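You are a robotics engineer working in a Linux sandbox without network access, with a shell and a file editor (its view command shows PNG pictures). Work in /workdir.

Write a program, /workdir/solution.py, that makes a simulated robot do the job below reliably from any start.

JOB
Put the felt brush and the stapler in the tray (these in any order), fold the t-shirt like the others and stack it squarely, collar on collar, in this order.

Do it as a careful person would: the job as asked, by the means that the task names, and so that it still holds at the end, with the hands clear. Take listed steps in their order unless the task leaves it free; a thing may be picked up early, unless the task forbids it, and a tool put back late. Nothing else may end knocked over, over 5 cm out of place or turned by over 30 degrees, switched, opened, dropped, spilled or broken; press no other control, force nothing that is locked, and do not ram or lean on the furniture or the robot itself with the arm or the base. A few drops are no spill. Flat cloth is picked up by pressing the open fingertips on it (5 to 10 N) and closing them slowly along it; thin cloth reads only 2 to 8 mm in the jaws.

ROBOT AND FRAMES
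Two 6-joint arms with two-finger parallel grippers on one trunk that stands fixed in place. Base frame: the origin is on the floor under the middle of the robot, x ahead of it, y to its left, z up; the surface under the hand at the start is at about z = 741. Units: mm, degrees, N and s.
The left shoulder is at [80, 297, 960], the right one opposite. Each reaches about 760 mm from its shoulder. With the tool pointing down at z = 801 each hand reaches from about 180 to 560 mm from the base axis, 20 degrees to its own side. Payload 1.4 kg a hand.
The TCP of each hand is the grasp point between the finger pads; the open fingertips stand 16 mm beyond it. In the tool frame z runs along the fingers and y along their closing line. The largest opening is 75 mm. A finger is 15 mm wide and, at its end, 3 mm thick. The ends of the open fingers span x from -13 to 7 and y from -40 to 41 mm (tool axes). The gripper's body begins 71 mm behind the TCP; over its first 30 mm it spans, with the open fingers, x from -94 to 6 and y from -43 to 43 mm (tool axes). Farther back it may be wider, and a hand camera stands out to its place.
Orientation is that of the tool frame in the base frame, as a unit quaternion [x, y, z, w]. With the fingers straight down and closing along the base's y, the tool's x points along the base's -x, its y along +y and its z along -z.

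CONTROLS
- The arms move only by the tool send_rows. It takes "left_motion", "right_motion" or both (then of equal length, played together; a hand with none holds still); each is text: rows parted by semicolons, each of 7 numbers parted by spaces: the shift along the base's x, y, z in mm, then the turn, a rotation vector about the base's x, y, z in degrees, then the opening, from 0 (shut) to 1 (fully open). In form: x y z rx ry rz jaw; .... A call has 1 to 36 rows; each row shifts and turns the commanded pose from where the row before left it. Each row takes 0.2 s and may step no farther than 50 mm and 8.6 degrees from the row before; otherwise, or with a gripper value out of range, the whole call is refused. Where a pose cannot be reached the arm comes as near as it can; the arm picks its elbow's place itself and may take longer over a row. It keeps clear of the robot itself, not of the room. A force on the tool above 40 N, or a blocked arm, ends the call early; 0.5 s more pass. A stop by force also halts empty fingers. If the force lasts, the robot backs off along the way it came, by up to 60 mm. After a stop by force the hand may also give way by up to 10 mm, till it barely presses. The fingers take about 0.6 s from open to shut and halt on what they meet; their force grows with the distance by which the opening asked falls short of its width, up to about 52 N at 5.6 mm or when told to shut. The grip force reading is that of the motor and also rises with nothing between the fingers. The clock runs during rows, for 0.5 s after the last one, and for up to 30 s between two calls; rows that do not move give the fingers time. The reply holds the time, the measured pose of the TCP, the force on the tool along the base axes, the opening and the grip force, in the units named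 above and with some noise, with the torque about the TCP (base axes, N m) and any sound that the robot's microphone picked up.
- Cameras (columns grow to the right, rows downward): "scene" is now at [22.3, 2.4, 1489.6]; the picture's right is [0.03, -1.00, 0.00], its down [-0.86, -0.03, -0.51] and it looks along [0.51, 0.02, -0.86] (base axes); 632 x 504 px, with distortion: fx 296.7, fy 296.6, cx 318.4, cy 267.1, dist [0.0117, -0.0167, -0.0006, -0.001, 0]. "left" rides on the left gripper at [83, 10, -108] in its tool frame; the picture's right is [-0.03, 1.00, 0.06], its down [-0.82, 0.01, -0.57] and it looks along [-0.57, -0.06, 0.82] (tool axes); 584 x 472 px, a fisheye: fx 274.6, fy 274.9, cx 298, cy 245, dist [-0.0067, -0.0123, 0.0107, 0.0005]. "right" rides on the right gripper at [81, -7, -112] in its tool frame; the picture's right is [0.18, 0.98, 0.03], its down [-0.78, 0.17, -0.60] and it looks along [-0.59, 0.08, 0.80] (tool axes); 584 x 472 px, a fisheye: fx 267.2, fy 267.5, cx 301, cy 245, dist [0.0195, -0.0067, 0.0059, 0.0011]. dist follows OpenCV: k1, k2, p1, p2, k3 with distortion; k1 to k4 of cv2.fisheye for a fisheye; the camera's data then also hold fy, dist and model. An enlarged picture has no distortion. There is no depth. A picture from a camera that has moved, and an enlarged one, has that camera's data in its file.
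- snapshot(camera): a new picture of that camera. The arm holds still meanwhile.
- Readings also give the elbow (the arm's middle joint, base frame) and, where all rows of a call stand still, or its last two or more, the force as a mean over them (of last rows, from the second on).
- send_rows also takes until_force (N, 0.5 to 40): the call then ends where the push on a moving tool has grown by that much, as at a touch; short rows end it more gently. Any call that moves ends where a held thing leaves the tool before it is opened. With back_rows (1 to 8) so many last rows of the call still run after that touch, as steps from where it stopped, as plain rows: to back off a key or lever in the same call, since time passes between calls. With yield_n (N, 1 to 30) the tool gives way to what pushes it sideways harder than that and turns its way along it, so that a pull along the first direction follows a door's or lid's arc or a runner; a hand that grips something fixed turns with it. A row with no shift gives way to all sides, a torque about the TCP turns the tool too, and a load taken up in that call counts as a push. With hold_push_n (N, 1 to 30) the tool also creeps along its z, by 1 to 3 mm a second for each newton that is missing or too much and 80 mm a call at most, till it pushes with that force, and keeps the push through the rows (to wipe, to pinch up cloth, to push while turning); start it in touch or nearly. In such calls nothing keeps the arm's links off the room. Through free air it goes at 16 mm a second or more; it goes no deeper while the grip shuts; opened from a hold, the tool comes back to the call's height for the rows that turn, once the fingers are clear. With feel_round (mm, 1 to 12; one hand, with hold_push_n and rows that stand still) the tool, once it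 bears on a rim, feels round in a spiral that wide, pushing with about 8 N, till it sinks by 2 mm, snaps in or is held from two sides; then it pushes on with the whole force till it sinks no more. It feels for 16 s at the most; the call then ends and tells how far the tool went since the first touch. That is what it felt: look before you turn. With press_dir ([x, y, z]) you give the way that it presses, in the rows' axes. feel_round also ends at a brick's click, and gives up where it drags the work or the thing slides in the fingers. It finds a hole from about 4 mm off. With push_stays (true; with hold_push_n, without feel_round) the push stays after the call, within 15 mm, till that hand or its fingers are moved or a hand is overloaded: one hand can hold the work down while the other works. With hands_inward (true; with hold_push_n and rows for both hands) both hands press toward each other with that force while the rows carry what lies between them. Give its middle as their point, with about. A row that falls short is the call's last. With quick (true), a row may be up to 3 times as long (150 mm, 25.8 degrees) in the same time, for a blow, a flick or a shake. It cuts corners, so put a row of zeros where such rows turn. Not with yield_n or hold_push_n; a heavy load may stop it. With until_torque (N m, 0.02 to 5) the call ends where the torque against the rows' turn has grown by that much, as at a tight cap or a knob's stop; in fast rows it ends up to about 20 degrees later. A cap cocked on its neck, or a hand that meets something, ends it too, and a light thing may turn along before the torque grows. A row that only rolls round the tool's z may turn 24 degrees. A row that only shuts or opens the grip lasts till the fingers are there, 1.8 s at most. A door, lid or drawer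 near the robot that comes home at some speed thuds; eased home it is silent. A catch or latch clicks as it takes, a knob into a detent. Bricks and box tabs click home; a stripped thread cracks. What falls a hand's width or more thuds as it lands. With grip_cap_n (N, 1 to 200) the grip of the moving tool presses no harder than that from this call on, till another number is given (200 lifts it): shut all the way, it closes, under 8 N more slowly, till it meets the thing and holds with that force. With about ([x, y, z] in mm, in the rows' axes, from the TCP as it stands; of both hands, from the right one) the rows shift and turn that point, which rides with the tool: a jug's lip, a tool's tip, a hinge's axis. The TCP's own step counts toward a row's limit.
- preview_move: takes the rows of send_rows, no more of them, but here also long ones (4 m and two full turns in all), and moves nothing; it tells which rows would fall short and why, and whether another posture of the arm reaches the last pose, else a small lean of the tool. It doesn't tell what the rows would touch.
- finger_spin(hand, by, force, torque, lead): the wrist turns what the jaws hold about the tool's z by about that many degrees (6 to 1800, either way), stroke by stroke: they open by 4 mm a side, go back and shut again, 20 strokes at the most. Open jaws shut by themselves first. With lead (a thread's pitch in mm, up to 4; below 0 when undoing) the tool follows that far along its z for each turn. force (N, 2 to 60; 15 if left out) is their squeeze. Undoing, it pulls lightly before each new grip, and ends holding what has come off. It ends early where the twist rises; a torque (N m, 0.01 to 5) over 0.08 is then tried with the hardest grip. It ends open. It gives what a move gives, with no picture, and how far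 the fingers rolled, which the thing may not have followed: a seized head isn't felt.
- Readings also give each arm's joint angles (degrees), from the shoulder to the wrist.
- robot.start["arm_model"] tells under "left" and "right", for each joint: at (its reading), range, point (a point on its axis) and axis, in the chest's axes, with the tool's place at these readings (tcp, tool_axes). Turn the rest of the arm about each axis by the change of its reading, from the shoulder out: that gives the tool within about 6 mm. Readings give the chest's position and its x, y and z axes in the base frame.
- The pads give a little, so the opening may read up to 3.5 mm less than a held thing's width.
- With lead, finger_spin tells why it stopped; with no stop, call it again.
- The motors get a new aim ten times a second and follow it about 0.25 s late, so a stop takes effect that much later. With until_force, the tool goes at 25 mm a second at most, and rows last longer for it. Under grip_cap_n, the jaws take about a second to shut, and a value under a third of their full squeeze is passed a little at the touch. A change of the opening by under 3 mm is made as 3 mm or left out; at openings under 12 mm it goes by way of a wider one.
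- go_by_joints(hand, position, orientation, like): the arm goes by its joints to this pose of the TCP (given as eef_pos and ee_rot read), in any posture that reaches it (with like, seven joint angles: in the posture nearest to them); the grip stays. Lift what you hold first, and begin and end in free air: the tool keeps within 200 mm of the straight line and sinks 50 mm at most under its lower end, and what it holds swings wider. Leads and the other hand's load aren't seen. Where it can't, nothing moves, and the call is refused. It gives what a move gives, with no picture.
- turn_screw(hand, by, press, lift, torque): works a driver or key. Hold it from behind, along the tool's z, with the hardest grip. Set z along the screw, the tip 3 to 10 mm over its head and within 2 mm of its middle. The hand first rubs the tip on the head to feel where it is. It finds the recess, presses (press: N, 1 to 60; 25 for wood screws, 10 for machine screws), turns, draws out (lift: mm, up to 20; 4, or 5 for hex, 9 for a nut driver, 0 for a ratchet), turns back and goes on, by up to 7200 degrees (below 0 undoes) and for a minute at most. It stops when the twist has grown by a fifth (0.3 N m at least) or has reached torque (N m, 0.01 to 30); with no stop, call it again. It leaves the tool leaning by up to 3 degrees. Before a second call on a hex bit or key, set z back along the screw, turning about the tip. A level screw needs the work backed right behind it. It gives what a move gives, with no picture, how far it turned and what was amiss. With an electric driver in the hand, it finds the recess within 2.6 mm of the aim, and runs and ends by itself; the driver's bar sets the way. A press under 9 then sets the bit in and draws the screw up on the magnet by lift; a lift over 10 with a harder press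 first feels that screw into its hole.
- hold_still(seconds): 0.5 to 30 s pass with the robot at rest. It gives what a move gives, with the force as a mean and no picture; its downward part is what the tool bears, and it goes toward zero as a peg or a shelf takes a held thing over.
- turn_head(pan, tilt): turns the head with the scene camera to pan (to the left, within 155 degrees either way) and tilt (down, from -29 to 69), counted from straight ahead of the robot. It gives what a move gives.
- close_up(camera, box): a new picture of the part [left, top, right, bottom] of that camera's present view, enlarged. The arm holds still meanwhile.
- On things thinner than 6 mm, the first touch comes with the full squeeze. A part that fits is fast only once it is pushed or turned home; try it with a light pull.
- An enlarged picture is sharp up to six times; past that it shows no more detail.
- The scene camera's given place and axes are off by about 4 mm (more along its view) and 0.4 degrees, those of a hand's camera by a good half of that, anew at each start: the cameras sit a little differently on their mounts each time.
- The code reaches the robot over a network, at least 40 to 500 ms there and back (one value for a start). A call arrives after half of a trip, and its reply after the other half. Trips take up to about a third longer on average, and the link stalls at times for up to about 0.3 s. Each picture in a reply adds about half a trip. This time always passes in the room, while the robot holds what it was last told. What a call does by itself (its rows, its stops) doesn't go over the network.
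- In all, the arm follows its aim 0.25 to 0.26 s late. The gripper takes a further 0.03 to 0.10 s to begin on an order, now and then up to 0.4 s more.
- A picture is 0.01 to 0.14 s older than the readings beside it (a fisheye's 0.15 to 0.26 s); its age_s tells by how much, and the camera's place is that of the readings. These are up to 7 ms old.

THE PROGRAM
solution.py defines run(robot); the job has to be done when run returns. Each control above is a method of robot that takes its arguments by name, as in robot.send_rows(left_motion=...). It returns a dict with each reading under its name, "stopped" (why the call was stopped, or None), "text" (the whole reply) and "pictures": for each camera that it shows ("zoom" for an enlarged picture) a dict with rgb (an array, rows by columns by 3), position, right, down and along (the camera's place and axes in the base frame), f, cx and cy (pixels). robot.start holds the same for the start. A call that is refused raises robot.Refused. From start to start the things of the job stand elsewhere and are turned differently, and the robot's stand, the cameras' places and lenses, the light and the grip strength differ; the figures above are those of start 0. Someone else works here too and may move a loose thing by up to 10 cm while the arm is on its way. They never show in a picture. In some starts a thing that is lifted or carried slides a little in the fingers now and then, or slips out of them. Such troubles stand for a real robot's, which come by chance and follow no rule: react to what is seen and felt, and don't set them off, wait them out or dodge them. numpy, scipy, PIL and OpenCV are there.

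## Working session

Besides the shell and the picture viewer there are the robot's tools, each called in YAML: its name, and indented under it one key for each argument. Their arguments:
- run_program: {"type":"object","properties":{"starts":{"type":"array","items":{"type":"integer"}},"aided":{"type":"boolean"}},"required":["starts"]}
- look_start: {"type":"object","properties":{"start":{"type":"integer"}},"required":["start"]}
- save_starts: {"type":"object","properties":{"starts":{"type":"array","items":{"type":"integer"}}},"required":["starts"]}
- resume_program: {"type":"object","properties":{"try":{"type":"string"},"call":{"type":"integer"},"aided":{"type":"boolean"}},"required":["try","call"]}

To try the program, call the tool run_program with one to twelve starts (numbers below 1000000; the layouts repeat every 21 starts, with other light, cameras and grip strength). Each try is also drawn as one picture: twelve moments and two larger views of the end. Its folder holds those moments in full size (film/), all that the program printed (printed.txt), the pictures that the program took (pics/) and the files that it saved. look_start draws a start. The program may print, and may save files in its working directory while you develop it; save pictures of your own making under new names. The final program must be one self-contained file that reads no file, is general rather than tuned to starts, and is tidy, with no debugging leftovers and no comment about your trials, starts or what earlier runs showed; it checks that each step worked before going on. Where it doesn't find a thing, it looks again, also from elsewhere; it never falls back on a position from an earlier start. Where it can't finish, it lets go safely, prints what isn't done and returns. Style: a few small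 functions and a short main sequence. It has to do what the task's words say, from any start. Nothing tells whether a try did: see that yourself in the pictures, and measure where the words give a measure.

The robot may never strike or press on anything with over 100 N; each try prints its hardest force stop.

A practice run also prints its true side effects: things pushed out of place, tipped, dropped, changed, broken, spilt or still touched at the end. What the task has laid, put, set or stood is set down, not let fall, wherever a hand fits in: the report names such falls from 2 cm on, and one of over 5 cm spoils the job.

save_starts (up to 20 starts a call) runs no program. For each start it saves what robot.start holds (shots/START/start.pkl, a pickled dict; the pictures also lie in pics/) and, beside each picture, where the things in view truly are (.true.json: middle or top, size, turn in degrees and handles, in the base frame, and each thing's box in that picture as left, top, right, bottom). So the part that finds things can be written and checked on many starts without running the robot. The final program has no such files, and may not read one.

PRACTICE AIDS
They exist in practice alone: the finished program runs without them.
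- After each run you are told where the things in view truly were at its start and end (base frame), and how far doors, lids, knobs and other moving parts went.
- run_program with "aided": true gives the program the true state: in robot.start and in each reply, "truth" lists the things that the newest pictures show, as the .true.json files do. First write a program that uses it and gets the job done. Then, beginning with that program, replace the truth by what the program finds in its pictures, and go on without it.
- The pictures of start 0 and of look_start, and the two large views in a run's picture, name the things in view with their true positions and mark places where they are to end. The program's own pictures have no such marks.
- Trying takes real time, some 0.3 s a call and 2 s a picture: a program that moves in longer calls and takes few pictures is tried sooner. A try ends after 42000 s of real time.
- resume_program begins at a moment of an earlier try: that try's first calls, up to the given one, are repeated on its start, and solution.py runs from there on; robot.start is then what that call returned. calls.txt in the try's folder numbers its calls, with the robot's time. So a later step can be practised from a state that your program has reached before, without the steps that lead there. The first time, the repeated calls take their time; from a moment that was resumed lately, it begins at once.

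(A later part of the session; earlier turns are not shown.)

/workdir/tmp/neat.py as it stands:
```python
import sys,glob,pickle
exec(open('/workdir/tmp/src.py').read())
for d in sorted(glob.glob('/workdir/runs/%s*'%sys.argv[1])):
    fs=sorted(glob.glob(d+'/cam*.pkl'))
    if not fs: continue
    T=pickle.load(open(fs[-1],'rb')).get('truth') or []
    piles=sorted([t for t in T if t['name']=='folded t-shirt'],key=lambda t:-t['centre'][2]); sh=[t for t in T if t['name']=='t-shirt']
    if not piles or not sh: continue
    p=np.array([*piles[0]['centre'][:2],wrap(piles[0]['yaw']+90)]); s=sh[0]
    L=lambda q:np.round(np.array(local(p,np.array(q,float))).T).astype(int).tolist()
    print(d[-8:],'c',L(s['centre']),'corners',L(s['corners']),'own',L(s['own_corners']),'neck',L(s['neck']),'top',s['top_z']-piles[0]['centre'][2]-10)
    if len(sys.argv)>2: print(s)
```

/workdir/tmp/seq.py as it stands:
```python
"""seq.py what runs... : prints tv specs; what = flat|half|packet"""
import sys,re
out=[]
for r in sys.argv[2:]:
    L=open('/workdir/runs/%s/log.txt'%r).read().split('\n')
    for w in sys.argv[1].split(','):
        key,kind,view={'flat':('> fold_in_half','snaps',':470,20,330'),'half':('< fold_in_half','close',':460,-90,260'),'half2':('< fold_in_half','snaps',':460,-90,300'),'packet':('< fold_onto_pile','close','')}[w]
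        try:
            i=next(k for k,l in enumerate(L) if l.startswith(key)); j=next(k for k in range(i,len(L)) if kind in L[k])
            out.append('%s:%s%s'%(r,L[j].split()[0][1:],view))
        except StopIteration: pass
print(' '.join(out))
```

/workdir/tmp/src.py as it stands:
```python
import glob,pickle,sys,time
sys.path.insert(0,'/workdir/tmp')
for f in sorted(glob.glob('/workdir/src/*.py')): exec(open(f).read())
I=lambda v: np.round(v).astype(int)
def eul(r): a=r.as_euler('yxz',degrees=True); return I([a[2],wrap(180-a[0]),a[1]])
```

run_program:
  starts: [189,217,251,207,227,234,191,218,243,198,221,235]
  aided: true

```text
start 189: the program ran to its end; ended at 457 s after 198 calls; force stops 0; side effects: shop pile was pushed out of place; picture: runs/017_start189/film.png
truly, at the start (base frame, mm): felt brush middle [469.0, -278.0, 758.0], turned 26.0 degrees; tray top [276.0, -249.0, 746.0], turned 84.0 degrees; stapler middle [596.0, 554.0, 756.0], turned -151.0 degrees; t-shirt middle [444.0, 127.0, 744.0], its own corners (two of the hem, then the upper outer ends) [[192.0, 322.0, 743.0], [333.0, 53.0, 763.0], [549.0, -156.0, 743.0], [585.0, 391.0, 743.0]], the middle of its top edge [663.0, 110.0, 743.0], 98% lying open; folded t-shirt middle [331.0, 526.0, 772.0], turned -85.0 degrees; folded t-shirt middle [343.0, 537.0, 751.0], turned -88.0 degrees; tray middle [276.0, -249.0, 756.0], turned -96.0 degrees; stapler arm middle [595.0, 553.0, 780.0], turned to -0.0 degrees (shut 0.0, open 9.0)
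truly, at the end (base frame, mm): felt brush middle [281.0, -269.0, 764.0], turned -9.0 degrees; tray top [276.0, -249.0, 746.0], turned 84.0 degrees; stapler middle [285.0, -218.0, 762.0], turned 172.0 degrees; t-shirt middle [338.0, 533.0, 793.0], its own corners (two of the hem, then the upper outer ends) [[445.0, 539.0, 788.0], [456.0, 488.0, 795.0], [342.0, 572.0, 776.0], [364.0, 506.0, 806.0]], the middle of its top edge [445.0, 529.0, 797.0], 26% lying open; folded t-shirt middle [349.0, 535.0, 769.0], turned -88.0 degrees; folded t-shirt middle [384.0, 418.0, 751.0], turned -64.0 degrees; tray middle [276.0, -249.0, 756.0], turned -96.0 degrees; stapler arm middle [283.0, -218.0, 786.0], turned to -0.0 degrees (shut 0.0, open 9.0)
truly, parts that move: stapler arm turns from 0 (shut) to 9 (open) degrees: -0 at the start, -0 to -0 on the way, -0 at the end
EXC <run_path>.Stuck: the pile could not be brought back to its place

start 217: the program ran to its end; ended at 302 s after 152 calls; force stops 0; side effects: shop pile was pushed out of place; picture: runs/017_start217/film.png
truly, at the start (base frame, mm): felt brush middle [557.0, -233.0, 762.0], turned -146.0 degrees; tray top [318.0, -298.0, 751.0], turned 96.0 degrees; stapler middle [529.0, 526.0, 763.0], turned -107.0 degrees; t-shirt middle [445.0, 108.0, 750.0], its own corners (two of the hem, then the upper outer ends) [[176.0, 267.0, 748.0], [202.0, -98.0, 748.0], [622.0, -94.0, 747.0], [558.0, 382.0, 748.0]], the middle of its top edge [652.0, 122.0, 771.0], 96% lying open; folded t-shirt middle [327.0, 517.0, 777.0], turned -78.0 degrees; folded t-shirt middle [338.0, 530.0, 756.0], turned -80.0 degrees; tray middle [318.0, -298.0, 761.0], turned -84.0 degrees; stapler arm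 middle [529.0, 525.0, 790.0], turned to -0.0 degrees (shut 0.0, open 9.0)
truly, at the end (base frame, mm): felt brush middle [328.0, -334.0, 767.0], turned -170.0 degrees; tray top [318.0, -298.0, 751.0], turned 96.0 degrees; stapler middle [322.0, -274.0, 768.0], turned -170.0 degrees; t-shirt middle [339.0, 381.0, 801.0], its own corners (two of the hem, then the upper outer ends) [[451.0, 388.0, 789.0], [437.0, 328.0, 789.0], [385.0, 403.0, 789.0], [373.0, 359.0, 795.0]], the middle of its top edge [455.0, 367.0, 792.0], 28% lying open; folded t-shirt middle [346.0, 364.0, 777.0], turned -101.0 degrees; folded t-shirt middle [363.0, 364.0, 756.0], turned -87.0 degrees; stapler arm middle [321.0, -274.0, 795.0], turned to -0.0 degrees (shut 0.0, open 9.0); tray middle [318.0, -298.0, 761.0], turned -84.0 degrees
truly, parts that move: stapler arm turns from 0 (shut) to 9 (open) degrees: -0 at the start, -0 to -0 on the way, -0 at the end
EXC <run_path>.Stuck: the pile could not be brought back to its place

start 251: the program ran to its end; ended at 355 s after 169 calls; force stops 0; side effects: none; picture: runs/017_start251/film.png
truly, at the start (base frame, mm): felt brush middle [577.0, -383.0, 759.0], turned 130.0 degrees; tray top [294.0, -423.0, 747.0], turned 85.0 degrees; stapler middle [532.0, 402.0, 758.0], turned -103.0 degrees; t-shirt middle [444.0, -33.0, 744.0], its own corners (two of the hem, then the upper outer ends) [[185.0, 150.0, 744.0], [246.0, -142.0, 757.0], [569.0, -308.0, 744.0], [573.0, 240.0, 744.0]], the middle of its top edge [668.0, -35.0, 744.0], 100% lying open; folded t-shirt middle [313.0, 334.0, 773.0], turned -83.0 degrees; folded t-shirt middle [325.0, 345.0, 752.0], turned -86.0 degrees; tray middle [294.0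, -423.0, 756.0], turned -95.0 degrees; stapler arm middle [531.0, 401.0, 783.0], turned to -0.0 degrees (shut 0.0, open 9.0)
truly, at the end (base frame, mm): felt brush middle [300.0, -459.0, 764.0], turned 177.0 degrees; tray top [294.0, -423.0, 747.0], turned 85.0 degrees; stapler middle [300.0, -398.0, 763.0], turned -5.0 degrees; t-shirt middle [335.0, 340.0, 796.0], its own corners (two of the hem, then the upper outer ends) [[420.0, 385.0, 785.0], [451.0, 289.0, 785.0], [382.0, 328.0, 784.0], [377.0, 316.0, 795.0]], the middle of its top edge [449.0, 375.0, 774.0], 30% lying open; stapler arm middle [302.0, -398.0, 789.0], turned to -0.0 degrees (shut 0.0, open 9.0); tray middle [294.0, -423.0, 756.0], turned -95.0 degrees; folded t-shirt middle [332.0, 326.0, 773.0], turned -79.0 degrees; folded t-shirt middle [340.0, 328.0, 752.0], turned -82.0 degrees
truly, parts that move: stapler arm turns from 0 (shut) to 9 (open) degrees: -0 at the start, -0 to -0 on the way, -0 at the end

start 207: the program ran to its end; ended at 336 s after 155 calls; force stops 0; side effects: none; picture: runs/017_start207/film.png
truly, at the start (base frame, mm): felt brush middle [574.0, -305.0, 760.0], turned 167.0 degrees; tray top [340.0, -326.0, 750.0], turned 85.0 degrees; stapler middle [681.0, 455.0, 760.0], turned -112.0 degrees; t-shirt middle [501.0, 53.0, 748.0], its own corners (two of the hem, then the upper outer ends) [[367.0, 83.0, 762.0], [222.0, -97.0, 747.0], [598.0, -228.0, 747.0], [651.0, 318.0, 747.0]], the middle of its top edge [722.0, 36.0, 746.0], 97% lying open; tray middle [340.0, -326.0, 759.0], turned -95.0 degrees; folded t-shirt middle [494.0, 483.0, 776.0], turned -105.0 degrees; folded t-shirt middle [503.0, 477.0, 755.0], turned -107.0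 degrees
truly, at the end (base frame, mm): felt brush middle [355.0, -345.0, 766.0], turned 173.0 degrees; tray top [340.0, -326.0, 750.0], turned 85.0 degrees; stapler middle [350.0, -292.0, 766.0], turned 175.0 degrees; t-shirt middle [492.0, 481.0, 799.0], its own corners (two of the hem, then the upper outer ends) [[587.0, 468.0, 788.0], [592.0, 409.0, 786.0], [551.0, 500.0, 787.0], [505.0, 441.0, 804.0]], the middle of its top edge [605.0, 447.0, 789.0], 28% lying open; tray middle [340.0, -326.0, 759.0], turned -95.0 degrees; stapler arm middle [348.0, -292.0, 790.0], turned to -0.0 degrees (shut 0.0, open 9.0); folded t-shirt middle [489.0, 480.0, 776.0], turned -109.0 degrees; folded t-shirt middle [491.0, 462.0, 755.0], turned -110.0 degrees
truly, parts that move: stapler arm turns from 0 (shut) to 9 (open) degrees: -0 at the start, -0 to -0 on the way, -0 at the end

start 227: the program ran to its end; ended at 407 s after 186 calls; force stops 0; side effects: shop tee is still touched; picture: runs/017_start227/film.png
truly, at the start (base frame, mm): felt brush middle [496.0, -263.0, 751.0], turned -75.0 degrees; tray top [321.0, -313.0, 740.0], turned 102.0 degrees; stapler middle [639.0, 417.0, 750.0], turned 172.0 degrees; t-shirt middle [427.0, 102.0, 738.0], its own corners (two of the hem, then the upper outer ends) [[294.0, 167.0, 750.0], [178.0, -96.0, 737.0], [571.0, -161.0, 738.0], [531.0, 386.0, 737.0]], the middle of its top edge [648.0, 120.0, 736.0], 100% lying open; folded t-shirt middle [257.0, 479.0, 766.0], turned -92.0 degrees; folded t-shirt middle [267.0, 477.0, 745.0], turned -94.0 degrees; tray middle [321.0, -313.0, 749.0], turned -78.0 degrees; stapler arm middle [638.0, 417.0, 775.0], turned to -0.0 degrees (shut 0.0,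 open 9.0)
truly, at the end (base frame, mm): felt brush middle [333.0, -335.0, 756.0], turned 9.0 degrees; tray top [321.0, -313.0, 740.0], turned 102.0 degrees; stapler middle [320.0, -289.0, 755.0], turned -164.0 degrees; t-shirt middle [261.0, 471.0, 788.0], its own corners (two of the hem, then the upper outer ends) [[336.0, 493.0, 778.0], [355.0, 424.0, 778.0], [304.0, 497.0, 777.0], [301.0, 457.0, 783.0]], the middle of its top edge [391.0, 464.0, 775.0], 30% lying open; folded t-shirt middle [268.0, 467.0, 766.0], turned -91.0 degrees; folded t-shirt middle [274.0, 453.0, 745.0], turned -94.0 degrees; stapler arm middle [318.0, -290.0, 780.0], turned to -0.0 degrees (shut 0.0, open 9.0); tray middle [321.0, -313.0, 749.0], turned -78.0 degrees
truly, parts that move: stapler arm turns from 0 (shut) to 9 (open) degrees: -0 at the start, -0 to -0 on the way, -0 at the end

start 234: the program ran to its end; ended at 362 s after 177 calls; force stops 0; side effects: none; picture: runs/017_start234/film.png
truly, at the start (base frame, mm): felt brush middle [545.0, -384.0, 766.0], turned 74.0 degrees; tray top [282.0, -345.0, 753.0], turned 72.0 degrees; stapler middle [709.0, 410.0, 763.0], turned -69.0 degrees; t-shirt middle [456.0, 47.0, 750.0], its own corners (two of the hem, then the upper outer ends) [[217.0, 256.0, 750.0], [179.0, -107.0, 751.0], [553.0, -240.0, 751.0], [612.0, 306.0, 751.0]], the middle of its top edge [679.0, 23.0, 750.0], 100% lying open; folded t-shirt middle [426.0, 479.0, 779.0], turned -97.0 degrees; folded t-shirt middle [435.0, 480.0, 758.0], turned -100.0 degrees; tray middle [282.0, -345.0, 761.0], turned -108.0 degrees
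truly, at the end (base frame, mm): felt brush middle [287.0, -374.0, 771.0], turned 163.0 degrees; tray top [282.0, -345.0, 753.0], turned 72.0 degrees; stapler middle [292.0, -316.0, 768.0], turned -17.0 degrees; t-shirt middle [440.0, 473.0, 803.0], its own corners (two of the hem, then the upper outer ends) [[527.0, 479.0, 791.0], [547.0, 407.0, 788.0], [483.0, 495.0, 791.0], [469.0, 428.0, 795.0]], the middle of its top edge [563.0, 475.0, 779.0], 30% lying open; tray middle [282.0, -345.0, 761.0], turned -108.0 degrees; stapler arm middle [293.0, -316.0, 792.0], turned to -0.0 degrees (shut 0.0, open 9.0); folded t-shirt middle [427.0, 464.0, 779.0], turned -92.0 degrees; folded t-shirt middle [437.0, 456.0, 758.0], turned -95.0 degrees
truly, parts that move: stapler arm turns from 0 (shut) to 9 (open) degrees: -0 at the start, -0 to -0 on the way, -0 at the end

start 191: the program ran to its end; ended at 265 s after 131 calls; force stops 0; side effects: none; picture: runs/017_start191/film.png
truly, at the start (base frame, mm): felt brush middle [531.0, -294.0, 765.0], turned 9.0 degrees; tray top [347.0, -273.0, 753.0], turned 87.0 degrees; stapler middle [674.0, 476.0, 764.0], turned 3.0 degrees; t-shirt middle [471.0, 135.0, 751.0], its own corners (two of the hem, then the upper outer ends) [[213.0, 314.0, 750.0], [214.0, -48.0, 750.0], [516.0, -34.0, 767.0], [600.0, 406.0, 750.0]], the middle of its top edge [694.0, 130.0, 750.0], 99% lying open; folded t-shirt middle [333.0, 468.0, 779.0], turned -82.0 degrees; folded t-shirt middle [344.0, 479.0, 759.0], turned -84.0 degrees; tray middle [347.0, -273.0, 763.0], turned -93.0 degrees
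truly, at the end (base frame, mm): felt brush middle [357.0, -299.0, 771.0], turned 6.0 degrees; tray top [347.0, -273.0, 753.0], turned 87.0 degrees; stapler middle [351.0, -245.0, 769.0], turned -2.0 degrees; t-shirt middle [357.0, 471.0, 802.0], its own corners (two of the hem, then the upper outer ends) [[447.0, 527.0, 791.0], [484.0, 400.0, 763.0], [430.0, 475.0, 791.0], [380.0, 446.0, 801.0]], the middle of its top edge [463.0, 505.0, 798.0], 29% lying open; folded t-shirt middle [345.0, 462.0, 779.0], turned -81.0 degrees; folded t-shirt middle [359.0, 465.0, 759.0], turned -81.0 degrees; tray middle [347.0, -273.0, 763.0], turned -93.0 degrees; stapler arm middle [352.0, -245.0, 795.0], turned to -0.0 degrees (shut 0.0, open 9.0)
truly, parts that move: stapler arm turns from 0 (shut) to 9 (open) degrees: -0 at the start, -0 to -0 on the way, -0 at the end

start 218: the program ran to its end; ended at 371 s after 163 calls; force stops 0; side effects: none; picture: runs/017_start218/film.png
truly, at the start (base frame, mm): felt brush middle [531.0, -222.0, 750.0], turned 85.0 degrees; tray top [312.0, -240.0, 737.0], turned 85.0 degrees; stapler middle [680.0, 580.0, 748.0], turned -128.0 degrees; t-shirt middle [465.0, 131.0, 735.0], its own corners (two of the hem, then the upper outer ends) [[222.0, 334.0, 734.0], [193.0, -29.0, 735.0], [574.0, -146.0, 734.0], [568.0, 283.0, 761.0]], the middle of its top edge [686.0, 119.0, 734.0], 100% lying open; folded t-shirt middle [355.0, 572.0, 763.0], turned -95.0 degrees; folded t-shirt middle [364.0, 572.0, 742.0], turned -98.0 degrees; tray middle [312.0, -240.0, 746.0], turned -95.0 degrees
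truly, at the end (base frame, mm): felt brush middle [327.0, -267.0, 755.0], turned 0.0 degrees; tray top [312.0, -240.0, 737.0], turned 85.0 degrees; stapler middle [320.0, -215.0, 753.0], turned 178.0 degrees; t-shirt middle [378.0, 572.0, 786.0], its own corners (two of the hem, then the upper outer ends) [[492.0, 587.0, 775.0], [508.0, 463.0, 734.0], [409.0, 570.0, 775.0], [428.0, 553.0, 781.0]], the middle of its top edge [476.0, 589.0, 783.0], 31% lying open; folded t-shirt middle [378.0, 562.0, 763.0], turned -89.0 degrees; folded t-shirt middle [390.0, 551.0, 742.0], turned -90.0 degrees; tray middle [312.0, -240.0, 746.0], turned -95.0 degrees; stapler arm middle [319.0, -215.0, 779.0], turned to -0.0 degrees (shut 0.0, open 9.0)
truly, parts that move: stapler arm turns from 0 (shut) to 9 (open) degrees: -0 at the start, -0 to -0 on the way, -0 at the end

start 243: the program ran to its end; ended at 323 s after 143 calls; force stops 0; side effects: shop pile was pushed out of place; picture: runs/017_start243/film.png
truly, at the start (base frame, mm): felt brush middle [549.0, -239.0, 761.0], turned 39.0 degrees; tray top [307.0, -300.0, 750.0], turned 107.0 degrees; stapler middle [668.0, 548.0, 761.0], turned -70.0 degrees; t-shirt middle [443.0, 119.0, 747.0], its own corners (two of the hem, then the upper outer ends) [[175.0, 290.0, 746.0], [273.0, 50.0, 761.0], [578.0, -152.0, 747.0], [558.0, 396.0, 747.0]], the middle of its top edge [665.0, 126.0, 746.0], 100% lying open; tray middle [307.0, -300.0, 760.0], turned -73.0 degrees; folded t-shirt middle [370.0, 547.0, 776.0], turned -93.0 degrees; folded t-shirt middle [379.0, 545.0, 755.0], turned -96.0 degrees
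truly, at the end (base frame, mm): felt brush middle [345.0, -314.0, 766.0], turned 15.0 degrees; tray top [307.0, -300.0, 750.0], turned 107.0 degrees; stapler middle [297.0, -272.0, 766.0], turned -162.0 degrees; t-shirt middle [445.0, -98.0, 752.0], its own corners (two of the hem, then the upper outer ends) [[330.0, 58.0, 746.0], [539.0, -99.0, 746.0], [593.0, -222.0, 746.0], [282.0, 88.0, 749.0]], the middle of its top edge [538.0, -20.0, 759.0], 52% lying open; folded t-shirt middle [388.0, 526.0, 755.0], turned -83.0 degrees; stapler arm middle [296.0, -273.0, 792.0], turned to -0.0 degrees (shut 0.0, open 9.0); tray middle [307.0, -300.0, 760.0], turned -73.0 degrees; folded t-shirt middle [441.0, 398.0, 772.0], turned -35.0 degrees
truly, parts that move: stapler arm turns from 0 (shut) to 9 (open) degrees: -0 at the start, -0 to -0 on the way, -0 at the end
EXC <run_path>.Stuck: the pile could not be brought into the reach of both hands

start 198: the program ran to its end; ended at 324 s after 144 calls; force stops 0; side effects: none; picture: runs/017_start198/film.png
truly, at the start (base frame, mm): felt brush middle [551.0, -324.0, 749.0], turned 50.0 degrees; tray top [355.0, -290.0, 738.0], turned 86.0 degrees; stapler middle [675.0, 454.0, 749.0], turned 138.0 degrees; t-shirt middle [469.0, 120.0, 736.0], its own corners (two of the hem, then the upper outer ends) [[210.0, 284.0, 735.0], [220.0, -76.0, 736.0], [500.0, 38.0, 752.0], [592.0, 387.0, 734.0]], the middle of its top edge [696.0, 117.0, 735.0], 95% lying open; folded t-shirt middle [398.0, 513.0, 764.0], turned -70.0 degrees; folded t-shirt middle [406.0, 526.0, 744.0], turned -73.0 degrees; tray middle [355.0, -290.0, 748.0], turned -94.0 degrees
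truly, at the end (base frame, mm): felt brush middle [368.0, -314.0, 755.0], turned 2.0 degrees; tray top [355.0, -290.0, 738.0], turned 86.0 degrees; stapler middle [354.0, -259.0, 755.0], turned 177.0 degrees; t-shirt middle [422.0, 522.0, 786.0], its own corners (two of the hem, then the upper outer ends) [[490.0, 489.0, 776.0], [564.0, 530.0, 735.0], [468.0, 483.0, 780.0], [450.0, 504.0, 776.0]], the middle of its top edge [521.0, 573.0, 779.0], 31% lying open; folded t-shirt middle [414.0, 509.0, 764.0], turned -75.0 degrees; folded t-shirt middle [417.0, 508.0, 744.0], turned -75.0 degrees; tray middle [355.0, -290.0, 748.0], turned -94.0 degrees; stapler arm middle [352.0, -259.0, 780.0], turned to -0.0 degrees (shut 0.0, open 9.0)
truly, parts that move: stapler arm turns from 0 (shut) to 9 (open) degrees: -0 at the start, -0 to -0 on the way, -0 at the end

start 221: the program ran to its end; ended at 382 s after 150 calls; force stops 0; side effects: none; picture: runs/017_start221/film.png
truly, at the start (base frame, mm): felt brush middle [554.0, -428.0, 751.0], turned 47.0 degrees; tray top [291.0, -425.0, 739.0], turned 86.0 degrees; stapler middle [730.0, 327.0, 751.0], turned -168.0 degrees; t-shirt middle [484.0, -37.0, 737.0], its own corners (two of the hem, then the upper outer ends) [[236.0, 162.0, 736.0], [281.0, -108.0, 758.0], [582.0, -322.0, 736.0], [630.0, 224.0, 736.0]], the middle of its top edge [701.0, -58.0, 736.0], 97% lying open; tray middle [291.0, -425.0, 748.0], turned -94.0 degrees; folded t-shirt middle [406.0, 369.0, 765.0], turned -110.0 degrees; folded t-shirt middle [416.0, 366.0, 744.0], turned -112.0 degrees
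truly, at the end (base frame, mm): felt brush middle [302.0, -453.0, 756.0], turned -5.0 degrees; tray top [292.0, -425.0, 739.0], turned 86.0 degrees; stapler middle [306.0, -396.0, 756.0], turned 178.0 degrees; t-shirt middle [398.0, 380.0, 787.0], its own corners (two of the hem, then the upper outer ends) [[512.0, 384.0, 777.0], [488.0, 321.0, 777.0], [442.0, 410.0, 776.0], [417.0, 332.0, 785.0]], the middle of its top edge [515.0, 341.0, 777.0], 29% lying open; stapler arm middle [304.0, -396.0, 782.0], turned to -0.0 degrees (shut 0.0, open 9.0); tray middle [292.0, -425.0, 748.0], turned -94.0 degrees; folded t-shirt middle [412.0, 371.0, 765.0], turned -108.0 degrees; folded t-shirt middle [416.0, 358.0, 744.0], turned -108.0 degrees
truly, parts that move: stapler arm turns from 0 (shut) to 9 (open) degrees: -0 at the start, -0 to -0 on the way, -0 at the end

start 235: the program ran to its end; ended at 371 s after 160 calls; force stops 0; side effects: none; picture: runs/017_start235/film.png
truly, at the start (base frame, mm): felt brush middle [629.0, -444.0, 754.0], turned -163.0 degrees; tray top [278.0, -442.0, 742.0], turned 97.0 degrees; stapler middle [701.0, 285.0, 753.0], turned -154.0 degrees; t-shirt middle [455.0, -59.0, 741.0], its own corners (two of the hem, then the upper outer ends) [[226.0, 151.0, 739.0], [185.0, -212.0, 740.0], [564.0, -340.0, 742.0], [625.0, 191.0, 741.0]], the middle of its top edge [538.0, -72.0, 743.0], 88% lying open; tray middle [278.0, -442.0, 751.0], turned -83.0 degrees; folded t-shirt middle [416.0, 357.0, 768.0], turned -82.0 degrees; folded t-shirt middle [428.0, 369.0, 747.0], turned -84.0 degrees
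truly, at the end (base frame, mm): felt brush middle [299.0, -459.0, 758.0], turned -172.0 degrees; tray top [278.0, -442.0, 742.0], turned 97.0 degrees; stapler middle [289.0, -407.0, 758.0], turned -174.0 degrees; t-shirt middle [414.0, 371.0, 792.0], its own corners (two of the hem, then the upper outer ends) [[510.0, 400.0, 780.0], [546.0, 348.0, 780.0], [439.0, 419.0, 779.0], [439.0, 336.0, 788.0]], the middle of its top edge [530.0, 387.0, 789.0], 27% lying open; stapler arm middle [287.0, -408.0, 783.0], turned to -0.0 degrees (shut 0.0, open 9.0); tray middle [278.0, -442.0, 751.0], turned -83.0 degrees; folded t-shirt middle [431.0, 368.0, 768.0], turned -78.0 degrees; folded t-shirt middle [440.0, 361.0, 747.0], turned -73.0 degrees
truly, parts that move: stapler arm turns from 0 (shut) to 9 (open) degrees: -0 at the start, -0 to -0 on the way, -0 at the end
```

```bash
cd /workdir && rm -rf tmp/src_017 && cp -r src tmp/src_017; python3 tmp/neat.py 017; R=$(ls runs | grep ^017); python3 tmp/tv.py tmp/a.png 4 350 $(python3 tmp/seq.py packet $R); python3 tmp/tv.py tmp/b.png 4 350 $(python3 tmp/seq.py half2 $R); grep -h TAUT runs/017*/log.txt | tr '\n' ' '
```

```text
start189 c [-11, -2] corners [[-117, 87], [-93, -92], [113, -104], [107, 89]] own [[96, 1], [105, -51], [-6, 37], [14, -30]] neck [96, -9] top 59.0
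start191 c [13, 7] corners [[-118, 91], [-79, -78], [137, -95], [109, 121]] own [[111, 48], [128, -83], [86, 0], [32, -21]] neck [123, 24] top 42.0
start198 c [11, 10] corners [[-128, 83], [-47, -107], [172, -22], [91, 134]] own [[68, -39], [150, -19], [45, -39], [33, -14]] neck [120, 34] top 46.0
start207 c [3, 2] corners [[-108, -79], [109, -115], [110, 107], [-121, 84]] own [[97, 21], [121, -34], [52, 39], [28, -32]] neck [120, 7] top 37.0
start217 c [-10, 15] corners [[-120, -84], [103, -86], [95, 123], [-112, 111]] own [[98, 44], [96, -18], [31, 46], [27, 0]] neck [106, 24] top 40.0
start218 c [0, 10] corners [[-122, 89], [-70, -111], [135, -95], [110, 131]] own [[114, 23], [128, -101], [31, 7], [50, -10]] neck [98, 25] top 47.0
start221 c [-16, 4] corners [[-129, -87], [96, -108], [93, 111], [-129, 98]] own [[91, 43], [88, -24], [16, 46], [17, -36]] neck [107, 3] top 46.0
start227 c [-7, 4] corners [[-98, -95], [107, -115], [113, 106], [-120, 104]] own [[68, 27], [88, -41], [35, 31], [33, -9]] neck [123, -1] top 49.0
start234 c [13, 9] corners [[-103, 108], [-81, -79], [130, -102], [127, 120]] own [[99, 18], [122, -53], [55, 33], [43, -35]] neck [136, 16] top 48.0
start235 c [-16, 6] corners [[-121, 107], [-123, -69], [105, -98], [99, 102]] own [[84, 15], [108, -43], [18, 48], [1, -33]] neck [101, -2] top 46.0
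start243 c [-404, -288] corners [[-515, -117], [-478, -514], [-353, -501], [-354, -39]] own [[-342, -104], [-351, -365], [-421, -480], [-345, -48]] neck [-287, -319] top -9.0
start251 c [6, 13] corners [[-111, 114], [-98, -72], [109, -102], [116, 127]] own [[98, 41], [110, -59], [49, -8], [42, -18]] neck [124, 26] top 45.0
TAUT 6 TAUT 6 TAUT 6 TAUT 6 TAUT 11 TAUT 11 TAUT 11 TAUT 11 TAUT 16 TAUT 16 TAUT 16 TAUT 16 
```

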